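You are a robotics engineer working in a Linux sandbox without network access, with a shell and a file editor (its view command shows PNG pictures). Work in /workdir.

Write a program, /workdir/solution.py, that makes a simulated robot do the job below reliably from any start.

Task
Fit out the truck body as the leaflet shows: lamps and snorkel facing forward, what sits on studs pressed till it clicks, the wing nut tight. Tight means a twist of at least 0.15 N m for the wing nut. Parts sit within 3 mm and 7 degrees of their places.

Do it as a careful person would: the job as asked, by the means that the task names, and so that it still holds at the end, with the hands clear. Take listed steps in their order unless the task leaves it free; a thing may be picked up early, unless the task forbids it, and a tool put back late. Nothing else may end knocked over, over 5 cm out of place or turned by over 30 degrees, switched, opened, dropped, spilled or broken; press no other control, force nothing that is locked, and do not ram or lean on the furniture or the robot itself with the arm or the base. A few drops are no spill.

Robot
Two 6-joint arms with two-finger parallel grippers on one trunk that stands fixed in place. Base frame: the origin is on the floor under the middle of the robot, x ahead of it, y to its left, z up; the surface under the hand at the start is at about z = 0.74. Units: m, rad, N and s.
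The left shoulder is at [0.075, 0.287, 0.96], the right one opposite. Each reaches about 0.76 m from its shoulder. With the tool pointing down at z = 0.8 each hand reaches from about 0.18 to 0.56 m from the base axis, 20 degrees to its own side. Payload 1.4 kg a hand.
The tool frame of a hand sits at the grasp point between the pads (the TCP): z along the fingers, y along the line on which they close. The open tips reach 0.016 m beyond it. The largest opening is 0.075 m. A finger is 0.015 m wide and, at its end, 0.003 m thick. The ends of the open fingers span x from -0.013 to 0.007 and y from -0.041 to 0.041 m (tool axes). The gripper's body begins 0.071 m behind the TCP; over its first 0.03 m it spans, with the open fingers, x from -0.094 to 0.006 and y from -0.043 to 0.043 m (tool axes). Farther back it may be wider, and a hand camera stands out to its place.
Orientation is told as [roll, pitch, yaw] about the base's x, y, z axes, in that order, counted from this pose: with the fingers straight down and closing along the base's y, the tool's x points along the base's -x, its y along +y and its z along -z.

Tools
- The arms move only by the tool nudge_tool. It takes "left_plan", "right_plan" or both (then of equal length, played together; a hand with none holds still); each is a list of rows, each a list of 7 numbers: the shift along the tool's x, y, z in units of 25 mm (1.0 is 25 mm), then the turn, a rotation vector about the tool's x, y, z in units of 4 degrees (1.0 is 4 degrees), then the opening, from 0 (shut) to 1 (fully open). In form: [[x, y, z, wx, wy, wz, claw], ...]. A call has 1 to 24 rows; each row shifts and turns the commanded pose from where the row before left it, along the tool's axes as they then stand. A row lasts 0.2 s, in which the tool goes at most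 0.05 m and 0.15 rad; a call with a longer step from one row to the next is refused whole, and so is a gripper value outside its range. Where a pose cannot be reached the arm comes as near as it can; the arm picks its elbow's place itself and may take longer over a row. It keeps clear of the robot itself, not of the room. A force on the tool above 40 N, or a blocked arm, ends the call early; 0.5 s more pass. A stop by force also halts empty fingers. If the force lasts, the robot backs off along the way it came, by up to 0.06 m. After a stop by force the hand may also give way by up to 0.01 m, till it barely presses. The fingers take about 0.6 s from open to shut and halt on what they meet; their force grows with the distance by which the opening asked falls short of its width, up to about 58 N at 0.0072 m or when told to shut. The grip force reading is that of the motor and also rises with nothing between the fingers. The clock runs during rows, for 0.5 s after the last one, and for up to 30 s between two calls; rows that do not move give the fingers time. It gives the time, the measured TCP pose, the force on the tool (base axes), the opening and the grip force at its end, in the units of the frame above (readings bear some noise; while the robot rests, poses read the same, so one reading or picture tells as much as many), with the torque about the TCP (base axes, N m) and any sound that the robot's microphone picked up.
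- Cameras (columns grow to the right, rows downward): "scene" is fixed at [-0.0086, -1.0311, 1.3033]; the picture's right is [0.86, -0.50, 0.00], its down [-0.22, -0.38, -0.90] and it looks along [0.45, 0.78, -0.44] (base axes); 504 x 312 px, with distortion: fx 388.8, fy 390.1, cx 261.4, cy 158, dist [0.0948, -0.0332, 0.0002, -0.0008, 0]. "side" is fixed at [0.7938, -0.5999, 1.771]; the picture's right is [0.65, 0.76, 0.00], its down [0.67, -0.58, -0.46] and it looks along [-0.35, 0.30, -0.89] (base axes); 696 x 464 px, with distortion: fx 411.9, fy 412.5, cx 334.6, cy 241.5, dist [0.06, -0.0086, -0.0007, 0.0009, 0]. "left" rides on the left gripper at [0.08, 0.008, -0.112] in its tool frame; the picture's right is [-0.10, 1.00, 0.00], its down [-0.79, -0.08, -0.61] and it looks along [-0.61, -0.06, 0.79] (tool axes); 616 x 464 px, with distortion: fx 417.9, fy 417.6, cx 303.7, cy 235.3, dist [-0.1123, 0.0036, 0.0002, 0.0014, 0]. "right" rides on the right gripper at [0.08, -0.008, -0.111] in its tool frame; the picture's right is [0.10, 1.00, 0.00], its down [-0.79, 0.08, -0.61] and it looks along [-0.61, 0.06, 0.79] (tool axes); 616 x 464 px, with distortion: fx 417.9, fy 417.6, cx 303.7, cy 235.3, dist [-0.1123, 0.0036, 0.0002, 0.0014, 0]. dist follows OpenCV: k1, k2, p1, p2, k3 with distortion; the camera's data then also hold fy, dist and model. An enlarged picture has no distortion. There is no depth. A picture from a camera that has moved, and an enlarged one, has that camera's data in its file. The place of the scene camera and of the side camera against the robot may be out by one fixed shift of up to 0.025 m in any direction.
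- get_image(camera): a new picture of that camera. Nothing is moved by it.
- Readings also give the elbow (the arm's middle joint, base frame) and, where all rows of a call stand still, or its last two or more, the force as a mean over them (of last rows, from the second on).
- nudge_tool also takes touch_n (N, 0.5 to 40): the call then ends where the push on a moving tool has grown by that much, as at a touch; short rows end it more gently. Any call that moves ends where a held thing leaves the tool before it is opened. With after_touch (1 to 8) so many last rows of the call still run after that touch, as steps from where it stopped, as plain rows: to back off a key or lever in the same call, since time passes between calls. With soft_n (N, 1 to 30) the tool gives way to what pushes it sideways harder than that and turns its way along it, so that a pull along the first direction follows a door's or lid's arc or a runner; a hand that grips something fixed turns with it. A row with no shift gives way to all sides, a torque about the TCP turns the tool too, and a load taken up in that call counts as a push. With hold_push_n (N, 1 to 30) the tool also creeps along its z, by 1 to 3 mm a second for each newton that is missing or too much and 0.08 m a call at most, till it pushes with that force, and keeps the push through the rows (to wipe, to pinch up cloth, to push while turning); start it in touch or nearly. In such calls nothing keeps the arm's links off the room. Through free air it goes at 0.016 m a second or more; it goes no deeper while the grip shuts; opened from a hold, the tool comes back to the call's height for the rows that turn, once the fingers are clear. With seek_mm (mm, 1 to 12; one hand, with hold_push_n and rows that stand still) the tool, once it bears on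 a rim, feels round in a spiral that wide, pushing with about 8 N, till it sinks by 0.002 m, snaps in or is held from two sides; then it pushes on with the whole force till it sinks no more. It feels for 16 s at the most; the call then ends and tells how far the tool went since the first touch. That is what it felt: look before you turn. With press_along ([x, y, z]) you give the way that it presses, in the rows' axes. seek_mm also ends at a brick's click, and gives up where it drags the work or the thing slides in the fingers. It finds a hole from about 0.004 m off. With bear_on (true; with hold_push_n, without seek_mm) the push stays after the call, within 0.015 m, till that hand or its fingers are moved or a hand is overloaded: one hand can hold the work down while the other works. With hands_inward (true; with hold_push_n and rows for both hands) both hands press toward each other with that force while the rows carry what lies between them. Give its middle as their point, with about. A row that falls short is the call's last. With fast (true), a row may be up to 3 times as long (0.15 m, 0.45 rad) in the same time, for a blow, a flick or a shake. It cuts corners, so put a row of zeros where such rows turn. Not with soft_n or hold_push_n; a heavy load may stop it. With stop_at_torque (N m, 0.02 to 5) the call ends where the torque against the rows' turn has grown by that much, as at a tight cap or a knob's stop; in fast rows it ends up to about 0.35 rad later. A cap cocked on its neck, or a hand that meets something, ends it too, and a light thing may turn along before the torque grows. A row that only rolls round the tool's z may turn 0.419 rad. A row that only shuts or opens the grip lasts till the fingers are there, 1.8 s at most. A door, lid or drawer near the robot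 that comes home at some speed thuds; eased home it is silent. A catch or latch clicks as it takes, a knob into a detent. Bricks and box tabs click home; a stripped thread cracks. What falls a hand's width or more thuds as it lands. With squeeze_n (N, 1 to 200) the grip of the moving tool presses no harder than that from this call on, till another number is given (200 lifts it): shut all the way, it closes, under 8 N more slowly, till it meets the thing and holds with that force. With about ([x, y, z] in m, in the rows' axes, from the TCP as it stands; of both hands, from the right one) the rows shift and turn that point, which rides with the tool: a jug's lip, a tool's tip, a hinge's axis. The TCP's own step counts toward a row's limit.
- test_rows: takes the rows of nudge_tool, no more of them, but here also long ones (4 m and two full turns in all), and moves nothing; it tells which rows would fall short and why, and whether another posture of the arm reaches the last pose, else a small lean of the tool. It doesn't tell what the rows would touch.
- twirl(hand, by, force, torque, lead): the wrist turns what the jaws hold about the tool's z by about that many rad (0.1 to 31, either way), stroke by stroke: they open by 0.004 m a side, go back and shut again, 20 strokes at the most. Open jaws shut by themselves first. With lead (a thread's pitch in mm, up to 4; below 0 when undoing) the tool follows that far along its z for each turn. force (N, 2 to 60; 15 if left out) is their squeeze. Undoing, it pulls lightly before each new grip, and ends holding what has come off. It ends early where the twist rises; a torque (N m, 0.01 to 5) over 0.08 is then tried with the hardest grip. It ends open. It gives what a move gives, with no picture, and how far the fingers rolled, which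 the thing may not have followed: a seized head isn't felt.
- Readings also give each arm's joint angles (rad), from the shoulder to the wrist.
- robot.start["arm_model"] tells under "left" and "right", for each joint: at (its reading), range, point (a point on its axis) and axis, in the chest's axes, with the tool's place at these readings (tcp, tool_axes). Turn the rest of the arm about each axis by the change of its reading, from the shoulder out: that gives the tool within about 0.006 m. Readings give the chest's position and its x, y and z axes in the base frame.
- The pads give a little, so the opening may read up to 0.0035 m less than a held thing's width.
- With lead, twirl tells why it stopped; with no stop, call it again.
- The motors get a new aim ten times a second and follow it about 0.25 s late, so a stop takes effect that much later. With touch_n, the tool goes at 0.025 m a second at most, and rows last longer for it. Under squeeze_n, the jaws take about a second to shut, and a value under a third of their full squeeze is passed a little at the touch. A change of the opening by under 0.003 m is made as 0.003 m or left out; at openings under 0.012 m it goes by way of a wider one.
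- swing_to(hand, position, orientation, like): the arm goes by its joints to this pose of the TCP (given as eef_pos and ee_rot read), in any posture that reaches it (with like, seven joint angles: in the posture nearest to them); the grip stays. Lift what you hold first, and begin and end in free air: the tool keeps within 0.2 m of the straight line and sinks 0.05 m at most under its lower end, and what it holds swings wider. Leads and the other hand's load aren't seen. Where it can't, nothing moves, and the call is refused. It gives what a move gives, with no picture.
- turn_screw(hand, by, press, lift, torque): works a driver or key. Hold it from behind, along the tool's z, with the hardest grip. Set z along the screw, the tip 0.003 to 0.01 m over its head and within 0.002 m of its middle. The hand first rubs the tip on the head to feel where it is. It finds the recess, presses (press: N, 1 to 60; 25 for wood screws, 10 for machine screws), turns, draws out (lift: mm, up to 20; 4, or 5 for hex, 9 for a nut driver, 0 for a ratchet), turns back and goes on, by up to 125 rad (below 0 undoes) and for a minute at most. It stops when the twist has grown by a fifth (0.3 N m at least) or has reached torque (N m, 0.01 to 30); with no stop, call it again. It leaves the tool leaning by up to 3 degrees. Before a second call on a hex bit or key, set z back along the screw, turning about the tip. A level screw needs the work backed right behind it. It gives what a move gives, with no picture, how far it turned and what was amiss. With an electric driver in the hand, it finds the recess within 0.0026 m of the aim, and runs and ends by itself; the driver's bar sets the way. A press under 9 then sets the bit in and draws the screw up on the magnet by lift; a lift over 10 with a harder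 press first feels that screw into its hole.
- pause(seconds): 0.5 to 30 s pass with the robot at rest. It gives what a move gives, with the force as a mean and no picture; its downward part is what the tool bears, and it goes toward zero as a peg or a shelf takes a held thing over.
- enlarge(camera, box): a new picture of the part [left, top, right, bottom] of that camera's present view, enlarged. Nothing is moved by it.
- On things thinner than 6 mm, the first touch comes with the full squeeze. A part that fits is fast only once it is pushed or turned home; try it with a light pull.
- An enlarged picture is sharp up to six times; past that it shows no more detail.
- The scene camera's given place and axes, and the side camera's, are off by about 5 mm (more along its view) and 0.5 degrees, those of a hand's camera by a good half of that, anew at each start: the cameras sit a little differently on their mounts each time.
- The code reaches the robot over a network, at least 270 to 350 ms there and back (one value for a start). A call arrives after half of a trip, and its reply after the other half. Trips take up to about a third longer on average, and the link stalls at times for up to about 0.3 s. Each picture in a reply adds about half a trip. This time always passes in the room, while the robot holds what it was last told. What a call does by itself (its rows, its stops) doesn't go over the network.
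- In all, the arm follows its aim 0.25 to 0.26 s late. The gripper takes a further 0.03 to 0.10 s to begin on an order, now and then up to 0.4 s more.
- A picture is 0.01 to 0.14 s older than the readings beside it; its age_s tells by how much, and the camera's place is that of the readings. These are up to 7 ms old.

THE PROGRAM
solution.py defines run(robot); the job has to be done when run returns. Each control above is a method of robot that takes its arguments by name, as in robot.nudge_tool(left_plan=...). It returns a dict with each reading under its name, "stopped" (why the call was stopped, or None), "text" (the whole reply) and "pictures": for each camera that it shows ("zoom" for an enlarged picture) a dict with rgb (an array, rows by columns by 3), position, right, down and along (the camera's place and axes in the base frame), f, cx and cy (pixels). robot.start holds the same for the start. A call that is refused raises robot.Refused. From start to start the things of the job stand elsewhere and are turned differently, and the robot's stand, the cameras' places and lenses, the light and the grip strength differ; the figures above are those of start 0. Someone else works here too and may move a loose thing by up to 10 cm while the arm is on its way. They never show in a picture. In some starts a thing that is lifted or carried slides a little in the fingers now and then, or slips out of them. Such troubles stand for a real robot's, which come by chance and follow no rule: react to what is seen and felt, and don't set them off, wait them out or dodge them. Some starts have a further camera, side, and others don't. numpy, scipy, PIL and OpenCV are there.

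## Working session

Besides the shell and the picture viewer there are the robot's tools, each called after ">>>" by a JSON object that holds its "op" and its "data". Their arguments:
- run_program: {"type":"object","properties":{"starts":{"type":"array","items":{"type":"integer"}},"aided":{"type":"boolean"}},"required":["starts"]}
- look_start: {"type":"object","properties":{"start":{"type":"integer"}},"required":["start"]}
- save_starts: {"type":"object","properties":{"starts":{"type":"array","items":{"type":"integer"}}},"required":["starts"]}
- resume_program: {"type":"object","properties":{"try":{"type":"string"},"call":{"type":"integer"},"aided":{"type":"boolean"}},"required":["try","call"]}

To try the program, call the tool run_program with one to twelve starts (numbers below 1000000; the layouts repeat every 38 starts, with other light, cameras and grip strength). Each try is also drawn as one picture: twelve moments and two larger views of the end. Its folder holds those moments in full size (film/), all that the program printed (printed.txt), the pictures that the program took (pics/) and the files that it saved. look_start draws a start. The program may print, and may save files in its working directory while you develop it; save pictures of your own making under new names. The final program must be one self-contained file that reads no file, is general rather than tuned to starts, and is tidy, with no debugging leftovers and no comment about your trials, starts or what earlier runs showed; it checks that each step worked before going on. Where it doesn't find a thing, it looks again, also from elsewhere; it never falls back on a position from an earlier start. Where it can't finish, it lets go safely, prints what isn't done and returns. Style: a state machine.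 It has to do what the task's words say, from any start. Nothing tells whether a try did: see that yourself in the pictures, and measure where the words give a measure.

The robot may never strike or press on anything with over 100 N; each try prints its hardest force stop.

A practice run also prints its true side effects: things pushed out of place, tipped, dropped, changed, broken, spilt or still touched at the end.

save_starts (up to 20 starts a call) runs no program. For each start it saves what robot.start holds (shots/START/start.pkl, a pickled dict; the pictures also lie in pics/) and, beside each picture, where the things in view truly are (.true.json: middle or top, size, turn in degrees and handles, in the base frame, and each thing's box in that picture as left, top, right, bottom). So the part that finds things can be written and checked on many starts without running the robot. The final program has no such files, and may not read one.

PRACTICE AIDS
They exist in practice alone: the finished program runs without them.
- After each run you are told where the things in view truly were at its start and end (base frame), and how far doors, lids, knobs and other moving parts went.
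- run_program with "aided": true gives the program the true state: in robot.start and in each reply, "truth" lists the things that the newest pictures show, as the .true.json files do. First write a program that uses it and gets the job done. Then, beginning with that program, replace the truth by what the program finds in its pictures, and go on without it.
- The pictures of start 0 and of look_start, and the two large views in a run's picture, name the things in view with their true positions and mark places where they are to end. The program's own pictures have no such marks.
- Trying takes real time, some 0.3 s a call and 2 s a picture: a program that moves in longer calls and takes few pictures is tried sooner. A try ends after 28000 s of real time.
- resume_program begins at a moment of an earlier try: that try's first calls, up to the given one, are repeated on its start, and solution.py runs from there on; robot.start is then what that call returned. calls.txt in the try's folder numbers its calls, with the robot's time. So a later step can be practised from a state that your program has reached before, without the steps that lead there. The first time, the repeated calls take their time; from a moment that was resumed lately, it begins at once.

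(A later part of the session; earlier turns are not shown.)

```bash
cd /workdir; cat src/d_arm.py; grep -n "^def \|^class \|^    def \|^[A-Z_]* = " src/a_geometry.py src/h_survey.py; cat dev/ed.py dev/g.sh
```

```text
# ---------------------------------------------------------------- the arms (all functions take stacks of postures or poses)

HANDS = ('left', 'right')
SHOULDERS = {'left': np.array([0.06, 0.3, 0.96]), 'right': np.array([0.06, -0.3, 0.96])}
OFFSET, UPPER_ARM, FOREARM, BEND, WRIST = 0.02, 0.264, 0.25224, 0.2402, 0.074
TOOL = np.array([0.0442, 0, 0.166])
DOWN = np.diag([-1.0, 1, -1])
LOWEST = np.array([-1.9, -1.536, 0.5, -1.536, 0.035, -2.059])
HIGHEST = np.array([1.9, 2.059, 3.054, 1.536, 3.107, 2.059])
STIFFNESS = np.array([80.0, 80, 80, 10, 10, 10])
OPEN = 0.075


def turns(axis, angles):
    matrices = np.zeros(np.shape(angles) + (3, 3))
    a, b = (axis + 1) % 3, (axis + 2) % 3
    matrices[..., axis, axis] = 1
    matrices[..., a, a] = matrices[..., b, b] = np.cos(angles)
    matrices[..., b, a], matrices[..., a, b] = np.sin(angles), -np.sin(angles)
    return matrices


def poses(rotations, positions):
    matrices = np.zeros(np.broadcast_shapes(np.shape(rotations)[:-2], np.shape(positions)[:-1]) + (4, 4))
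    matrices[..., :3, :3], matrices[..., :3, 3], matrices[..., 3, 3] = rotations, positions, 1
    return matrices


def chain(hand, q):
    """A point on each joint's axis, the axes, and the tool's pose."""
    base = turns(2, q[..., 0])
    links = [base @ turns(1, angle) for angle in (q[..., 1], q[..., 1] + q[..., 2] - BEND, q[..., 1:4].sum(-1))]
    points = [SHOULDERS[hand] + OFFSET * base[..., 0]]
    for link, length in zip(links, (UPPER_ARM, FOREARM, WRIST)):
        points.append(points[-1] + length * link[..., 2])
    tool = links[2] @ turns(0, q[..., 4] - np.pi / 2) @ turns(2, q[..., 5])
    points = [points[0] - OFFSET * base[..., 0]] + points + points[-1:]
    axes = [base[..., 2], base[..., 1], base[..., 1], base[..., 1], links[2][..., 0], tool[..., 2]]
    return np.stack(points, -2), np.stack(axes, -2), poses(tool, points[-1] + tool @ TOOL)


def forward(hand, q):
    return chain(hand, np.asarray(q, float))[2]


def jacobian(hand, q):
    """The tool's step in its own axes for a turn of each joint."""
    points, axes, tool = chain(hand, q)
    return np.hstack([np.cross(axes, tool[:3, 3] - points) @ tool[:3, :3], axes @ tool[:3, :3]]).T


def backward(hand, tool):
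    """The posture for a tool pose, and how far its joints are from their limits (below 0: out of reach)."""
    wrist = tool[..., :3, 3] - tool[..., :3, :3] @ TOOL - SHOULDERS[hand]
    swivel = np.arctan2(wrist[..., 1], wrist[..., 0])
    local = turns(2, -swivel) @ tool[..., :3, :3]
    sway = np.arccos(local[..., 1, 2].clip(-1, 1))
    pitch = (np.arctan2(local[..., 0, 2], local[..., 2, 2]) + 1) % (2 * np.pi) - 1
    roll = np.arctan2(local[..., 1, 0], local[..., 1, 1])
    out = np.hypot(wrist[..., 0], wrist[..., 1]) - OFFSET - WRIST * np.sin(pitch)
    up = wrist[..., 2] - WRIST * np.cos(pitch)
    cosine = (out ** 2 + up ** 2 - UPPER_ARM ** 2 - FOREARM ** 2) / (2 * UPPER_ARM * FOREARM)
    elbow = np.arccos(cosine.clip(-1, 1))
    lean = np.arctan2(out, up) - np.arctan2(FOREARM * np.sin(elbow), UPPER_ARM + FOREARM * np.cos(elbow))
    q = np.stack([swivel, lean, elbow + BEND, pitch - lean - elbow - BEND, sway, roll], -1)
    return q, slack(q)


def slack(q):
    return np.minimum(q - LOWEST, HIGHEST - q).min(-1)


def read_pose(reply, hand):
    return pose(Rotation.from_euler('xyz', reply[hand + '_ee_rot']).as_matrix() @ DOWN, reply[hand + '_eef_pos'])


def read_posture(reply, hand):
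    """The joints' coarse readings (the left arm counts three the other way round), refined by the pose that is read."""
    q = np.delete(reply[hand + '_joint angles'], 2)
    q = q if hand == 'right' else q * (-1, 1, 1, 1, -1, -1) + (0, 0, 0, 0, np.pi, 0)
    weights = np.repeat((7, 1), 3)
    slopes, miss = weights[:, None] * jacobian(hand, q), weights * step_of(inv(forward(hand, q)) @ read_pose(reply, hand))
    return q + np.linalg.solve(slopes.T @ slopes + np.eye(6), slopes.T @ miss)


# ---------------------------------------------------------------- keeping clear

def finger_balls():
    """Points all over the finger on the tool's +y side."""
    ribs = np.array([(16, -6.2, 2.9, 2.4), (-8, -25, 6.6, 5.2), (-32, -41, 16, 9), (-52, -64, 24, 14), (-62, -94, 26, 16)]).T
    heights = np.array([16, 12, 8, 3, -2, -8, -16, -24, -32, -42, -52, -62, -74])
    backs, thick, thin = (np.interp(-heights, -ribs[0], row) for row in ribs[1:])
    return MM * np.array([(5.8 + share * (back - 5.8), outer * (a + share * (b - a)), z, 0)
                          for z, back, a, b in zip(heights, backs, thick, thin) for share in (0, 0.5, 1) for outer in (0, 1)])


FINGER_BALLS = finger_balls()
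PALM_BALLS = MM * np.array([(x, y, -82, 13) for x in (-83, -64, -44, -24, -5) for y in (-36, -12, 12, 36)] +
                           [(-44, 0, z, 32) for z in (-110, -135, -165)] + [(-85, y, -108, 22) for y in (-14, 14)] +
                           [(87, 0, -121, 24), (58, 0, -131, 14), (34, 0, -128, 14), (10, 0, -120, 16)])


def hand_balls(opening):
    fingers = FINGER_BALLS + (0, opening / 2, 0, 0)
    return np.vstack([fingers, fingers * (1, -1, 1, 1), PALM_BALLS])


def link_balls(hand, q):
    """Balls along the arm from the middle of the upper arm to the wrist."""
    points, axes, _ = chain(hand, q)
    spots = [points[..., k, :] + share * (points[..., k + 1, :] - points[..., k, :])
             for k, shares in ((1, (0.6, 0.8, 1)), (2, (0.2, 0.4, 0.6, 0.8, 1)), (3, (0.5, 1))) for share in shares]
    spots = np.stack(spots + [points[..., 4, :] - 0.035 * axes[..., 4, :]], -2)
    return np.concatenate([spots, np.full(spots.shape[:-1] + (1,), 0.042)], -1)


def placed(tools, balls):
    """Sets of balls that ride on poses."""
    spots = balls[..., :3] @ np.swapaxes(tools[..., :3, :3], -1, -2) + tools[..., None, :3, 3]
    return np.concatenate([spots, np.broadcast_to(balls[..., 3:], spots.shape[:-1] + (1,))], -1)


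class Solid(Shape):
    """A shape with a table of distances from its surface, and with points that stand for that surface."""

    def __init__(self, pieces):
        super().__init__(pieces)
        self.step = step = np.clip(self.radius / 100, 0.7 * MM, 2 * MM if len(pieces) > 9 else 6 * MM)
        self.origin = self.corners.min(0) - 5 * step
        size = np.ceil((self.corners.max(0) - self.origin) / step).astype(int) + 6
        near = np.full(size, np.inf, np.float32)
        for hull in self.hulls:
            low, high = (((end - self.origin) / step).astype(int) for end in (hull.corners.min(0), hull.corners.max(0)))
            cell = tuple(slice(a - 3, b + 5) for a, b in zip(low, high))
            x, y, z = (self.origin[k] + step * index.astype(np.float32) for k, index in enumerate(np.ogrid[cell]))
            near[cell] = np.minimum(near[cell], functools.reduce(np.maximum, (a * x + b * y + d + c * z for a, b, c, d in hull.planes)))
        far = step * ndimage.distance_transform_edt(near > step / 2)
        self.field = np.where(far > 2 * step, far, np.minimum(near, far + step / 2)).astype(np.float32)
        cloud = np.vstack([self.corners, self.origin + step * np.argwhere(np.abs(near) < step / 2)[::7]])
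        cloud = cloud[self.distance(cloud) > -step]
        chosen, spread = [], norm(cloud - self.middle, axis=1)
        for _ in range(int(np.clip(self.radius / MM * 1.5, 50, 300))):
            chosen.append(cloud[spread.argmax()])
            spread = np.minimum(spread, norm(cloud - chosen[-1], axis=1))
        self.balls = np.c_[chosen, np.zeros(len(chosen))]

    def distance(self, points):
        index = (points - self.origin) / self.step
        inside = index.clip(0, np.array(self.field.shape) - 1)
        beyond = self.step * norm(index - inside, axis=1)
        value = ndimage.map_coordinates(self.field, inside.T, order=1)
        return np.where(beyond > 0, np.hypot(value, beyond), value)


def clearance(balls, obstacles, floor=TABLE_Z, enough=0.04):
    """For each set of balls, its least distance from the table and from a list of (solid, pose)."""
    least = np.minimum(balls[..., 2] - balls[..., 3] - floor, enough)
    spots, radii, least = balls[..., :3].reshape(-1, 3), balls[..., 3].ravel(), least.ravel()
    for solid, place in obstacles:
        corners = carry(place, solid.corners)
        reach = enough + radii.max(initial=0)
        low, high = corners.min(0) - reach, corners.max(0) + reach
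        near = np.flatnonzero((spots[:, 2] < high[2]) & (spots[:, 1] > low[1]) & (spots[:, 1] < high[1]))
        near = near[(spots[near, 0] > low[0]) & (spots[near, 0] < high[0])]
        if len(near):
            least[near] = np.minimum(least[near], solid.distance(carry(inv(place), spots[near])) - radii[near])
    return least.reshape(balls.shape[:-1]).min(-1)
src/a_geometry.py:17:MM = 1e-3
src/a_geometry.py:18:DEG = np.pi / 180
src/a_geometry.py:19:TABLE_Z = 0.74
src/a_geometry.py:27:def rot_x(a):
src/a_geometry.py:32:def rot_y(a):
src/a_geometry.py:37:def rot_z(a):
src/a_geometry.py:42:def rot_of(vector):
src/a_geometry.py:46:def vector_of(rotation):
src/a_geometry.py:50:def pose(rotation=np.eye(3), position=(0, 0, 0)):
src/a_geometry.py:56:def shift(offset):
src/a_geometry.py:60:def pose_of(step):
src/a_geometry.py:65:def step_of(matrix):
src/a_geometry.py:69:def carry(matrix, points):
src/a_geometry.py:73:def unit(vector):
src/a_geometry.py:77:def skew(v):
src/a_geometry.py:81:def adjoint(matrix):
src/a_geometry.py:87:def gap(a, b):
src/a_geometry.py:93:def apart(a, b, distance, angle):
src/a_geometry.py:99:def box(xs, ys, zs):
src/a_geometry.py:103:def rounded(corners, radius):
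src/a_geometry.py:110:def prism(outline, axis, ends):
src/a_geometry.py:114:def lathe(profile, axis=2, at=(0, 0, 0), sides=24):
src/a_geometry.py:122:def disc(radius, ends, axis=2, at=(0, 0, 0), sides=24):
src/a_geometry.py:126:def rod(start, end, radius):
src/a_geometry.py:133:def hoop(half, top, foot, bend, radius, axis, at):
src/a_geometry.py:141:class Hull:
src/a_geometry.py:144:    def __init__(self, corners):
src/a_geometry.py:158:class Shape:
src/a_geometry.py:161:    def __init__(self, pieces):
src/a_geometry.py:177:    def cast(self, eye, rays):
src/h_survey.py:6:SIGNS = {
src/h_survey.py:13:WORKSPACE = np.array([(0.14, -0.85), (0.86, 0.75)])
src/h_survey.py:14:NEEDED = collections.Counter([name for name, _, _ in JOB] + ['truck', 'pallet'])
src/h_survey.py:15:CELLS = np.mgrid[0.18:0.8:0.05, -0.75:0.6:0.05, TABLE_Z + 0.01:1:1].reshape(3, -1).T
src/h_survey.py:16:PALLET_Z = TABLE_Z + 12 * MM
src/h_survey.py:19:def coverage(view, scene, index):
src/h_survey.py:34:def glints(view):
src/h_survey.py:40:class Surveyor:
src/h_survey.py:43:    def __init__(self, driver):
src/h_survey.py:46:    def read(self, view, things):
src/h_survey.py:57:    def look(self, camera, things, around=None, radius=0.0):
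src/h_survey.py:67:    def taken(self, view):
src/h_survey.py:79:    def spots(self, view, paint, height, least, most):
src/h_survey.py:94:    def identify(self, view, names, spot, height=TABLE_Z):
src/h_survey.py:139:    def enter(self, view, name, place, height=TABLE_Z):
src/h_survey.py:147:    def find_truck(self, view):
src/h_survey.py:153:    def find_leaflet(self, view):
src/h_survey.py:176:    def missing(self):
src/h_survey.py:179:    def discover(self, view):
src/h_survey.py:202:    def sights(self, arm, postures, points):
src/h_survey.py:218:    def vantage(self, arm, points, weights):
src/h_survey.py:229:    def scan(self, points, weights, most):
src/h_survey.py:247:    def take_in(self, view):
src/h_survey.py:254:    def overview(self):
src/h_survey.py:265:    def search(self):
src/h_survey.py:272:    def survey(self):
def sub(f,a,b,n=1):
    import glob
    f=glob.glob('/workdir/src/'+f+'*')[0] if len(f)==1 else f
    s=open(f).read(); assert s.count(a)>=1,(f,a); open(f,'w').write(s.replace(a,b) if n==0 else s.replace(a,b,n))
#!/bin/bash
# g.sh run [pattern]: the main events of a run
grep -nE "${2:-TROUBLE|PLAN|TAKE|FIT|ENTERED|LEFT|POKE|PUT|!!|keep|press|Error}" /workdir/runs/$1*/log.txt | sed 's/^.*log.txt://; s/; the commanded.*//' | cut -c1-${3:-175}
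```

```bash
cd /workdir; sed -n 40,66p src/h_survey.py; sed -n 176,200p src/h_survey.py; sed -n 226,278p src/h_survey.py; grep -n "def wing_nut" -A8 src/b_shapes.py; grep -n "def tyre" -A8 src/b_shapes.py;  grep -n "def pallet" -A6 src/b_shapes.py; cat dev/lib.py
```

```text
class Surveyor:
    """Takes pictures and brings the world up to date with them."""

    def __init__(self, driver):
        self.driver, self.world, self.random = driver, driver.world, np.random.default_rng(0)

    def read(self, view, things):
        """Looks for known things in a view, the biggest first, and tells which are there."""
        eye = inv(view.camera.pose @ view.offset)
        sizes = {}
        for thing in things:
            middle = carry(eye, thing.middle)
            size = thing.solid.radius / max(middle[2], 0.02)
            if middle[2] > -thing.solid.radius and view.holds(view.pixels(middle), -1.5 * size * view.focus[0]):
                sizes[thing] = size
        return {thing: self.world.see(view, thing) for thing in sorted(sizes, key=sizes.get, reverse=True)}

    def look(self, camera, things, around=None, radius=0.0):
        view = self.driver.picture(camera, around, radius)
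        if view is None:
            return {}
        if camera.parent is not None and (around is None or radius > 0.06):
            self.world.see_grid(view)
        seen = self.read(view, things)
        snap(self.world, view, things)  # dev
        return seen

    def missing(self):
        return [name for name, count in NEEDED.items() if len(self.world.named(name)) < count]

    def discover(self, view):
        """Looks closely at each spot in a view that may be a missing thing."""
        if 'truck' in self.missing() and not self.find_truck(view):
            return
        for paint, (names, *limits) in SIGNS.items():
            tried = []
            while set(names) & set(self.missing()) and len(tried) < 5:
                spots = [spot for spot in self.spots(view, paint, *limits) if all(norm(spot - old) > 0.012 for old in tried)]
                if not spots:
                    break
                tried.append(spots[0])
                wanted = [name for name in names if name in self.missing()]
                close = self.driver.picture(view.camera, spots[0], 0.015 + 1.3 * max(KINDS[name].solid.radius for name in wanted))
                height = PALLET_Z if paint == 'orange' else TABLE_Z
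                found = self.identify(close, names, spots[0], height)
                if found and found[0] in wanted:
                    self.enter(close, *found, height)
                snap(self.world, close)  # dev
        boards = self.world.named('board')
        if 'pallet' in self.missing() and len(boards) == 2:
            place = pose(boards[0].pose[:3, :3], np.r_[(boards[0].middle + boards[1].middle)[:2] / 2, TABLE_Z])
            self.world.see(view, Thing(self.world, 'pallet', place, lying_spread(KINDS['pallet'].solid, place, 4, 2, 0.03)))
        best = (sights @ weights / (3 + norm(postures - arm.q, axis=1))).argmax()
        return postures[best], sights[best]

    def scan(self, points, weights, most):
        """Takes the hands' cameras round to show some points till nothing is missing."""
        for _ in range(most):
            if not self.missing() or weights.max() < 0.1:
                return
            options = [(arm, *self.vantage(arm, points, weights)) for arm in self.world.arms.values() if arm.held is None]
            arm, posture, sight = max(options, key=lambda option: option[2] @ weights)
            log('scan', arm.hand, posture, sight @ weights, weights.sum(), self.missing())  # dev
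            weights = weights * (1 - 0.85 * sight)
            try:
                self.driver.travel(arm, posture)
            except Trouble as trouble:
                log('  trouble', trouble)  # dev
                continue
            self.take_in(self.driver.picture(self.world.cameras[arm.hand]))
            if 'truck' in self.missing() or not self.world.named('leaflet'):
                self.overview()

    def take_in(self, view):
        if view.camera.parent is not None:
            self.world.see_grid(view)
        self.read(view, self.world.things)
        self.discover(view)
        snap(self.world, view)  # dev

    def overview(self):
        """Looks for the truck and the leaflet with the fixed cameras."""
        for camera in self.world.cameras.values():
            if camera.parent is None:
                view = self.driver.picture(camera)
                if self.world.named('truck'):
                    self.world.see(view, self.world.named('truck')[0])
                if (self.world.named('truck') or self.find_truck(view)) and not self.world.named('leaflet'):
                    self.find_leaflet(view)
                snap(self.world, view)  # dev

    def search(self):
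        """Looks for what is missing, first of all round the places where things were lost."""
        if 'truck' in self.missing():
            self.overview()
        places = np.reshape([thing.middle for thing in self.world.lost], (-1, 3))
        self.scan(CELLS, 0.15 + 3 * np.exp(-0.5 * (cdist(CELLS[:, :2], places[:, :2]) / 0.08) ** 2).sum(1), 12)

    def survey(self):
        self.overview()
        for hand in HANDS:
            view = self.driver.picture(self.world.cameras[hand])
            self.world.see_fingers(view)
            self.take_in(view)
        self.scan(CELLS, np.exp(-0.5 * (((CELLS[:, :2] - (0.3, -0.1)) / (0.27, 0.5)) ** 2).sum(1)), 24)
182:def wing_nut():
183-    wing = [(5, 1.7), (15.2, 7.8), (15.9, 12.1), (15.6, 17.1), (13.4, 18.7), (9.1, 17.7), (5, 10.9)]
184-    thick = 1.8
185-    return [(lathe([(6.5, 0), (6.9, 0.3), (6.8, 10.4), (6.5, 10.6)]), 'brass', 'outline')] + \
186-           [(prism([(side * u, v) for u, v in wing], 0, (-thick, thick)), 'brass', 'outline') for side in SIDES]
187-
188-
189-def leaflet():
190-    return [(prism([(0, 0), (2, 0), (151, 259), (149, 260)], 1, (-212, 212)), 'white', 'outline'),
174:def tyre():
175-    top, tread, rim, hub, web = 32.7, 46.6, 25.5, 8.0, 5
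176-    return [(corners, 'black', 'outline') for corners in ring(rim, tread, (0, top), 16)] + \
177-           [(corners, 'white', 'outline') for corners in ring(23.3, rim, (web, top), 16)] + \
178-           [(disc(rim, (0, web)), 'white', 'none'), (disc(hub, (web, top)), 'white', 'outline'),
179-            (disc(3.2, (top, top + 1 / 5), sides=16), 'hub', 'outline')]
180-
181-
182-def wing_nut():
116:def pallet():
117-    width, deck = 83.7, 3.6
118-    return [(slab(71.5, width, 0, deck), 'wood', 'outline')] + [(slab(7.6, width, deck, 11.5) + (side * 16.0, 0, 0), 'wood', 'all') for side in SIDES]
119-
120-
121-def latches(spacing, reach, low, high):
122-    return [(slab(6, 1, low, high) + (way * spacing, side * (reach - 1 / 2), 0), 'steel', 'outline') for way in SIDES for side in SIDES]
import glob,sys,pickle,types,time
sys.path.insert(0,'/workdir/dev')
def source(upto='z'):
    return ''.join(open(f).read() for f in sorted(glob.glob('/workdir/src/*.py')) if f.split('/')[-1][0]<=upto)
for _f in sorted(glob.glob('/workdir/src/*.py')): exec(compile(open(_f).read(),_f,'exec'))
exec(open('/workdir/dev/devlog.py').read())
from util import *
np.set_printoptions(precision=2,suppress=True,linewidth=200)
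def overlay(view,scene,idx=None,s=1,gamma=.7):
    im=(255*(view.rgb.clip(0,255)/255)**gamma).astype(np.uint8)
    if s!=1: im=cv2.resize(im,None,fx=s,fy=s,interpolation=cv2.INTER_CUBIC)
    for k in (range(len(scene)) if idx is None else idx):
        o=Outline(view,scene,k,most=500)
        for u in (o.pixels+.5)*s-.5: im[int(round(u[1])),int(round(u[0]))]=(0,255,0) if k%2==0 else (255,0,255)
    return im
LOG=_LOG
```

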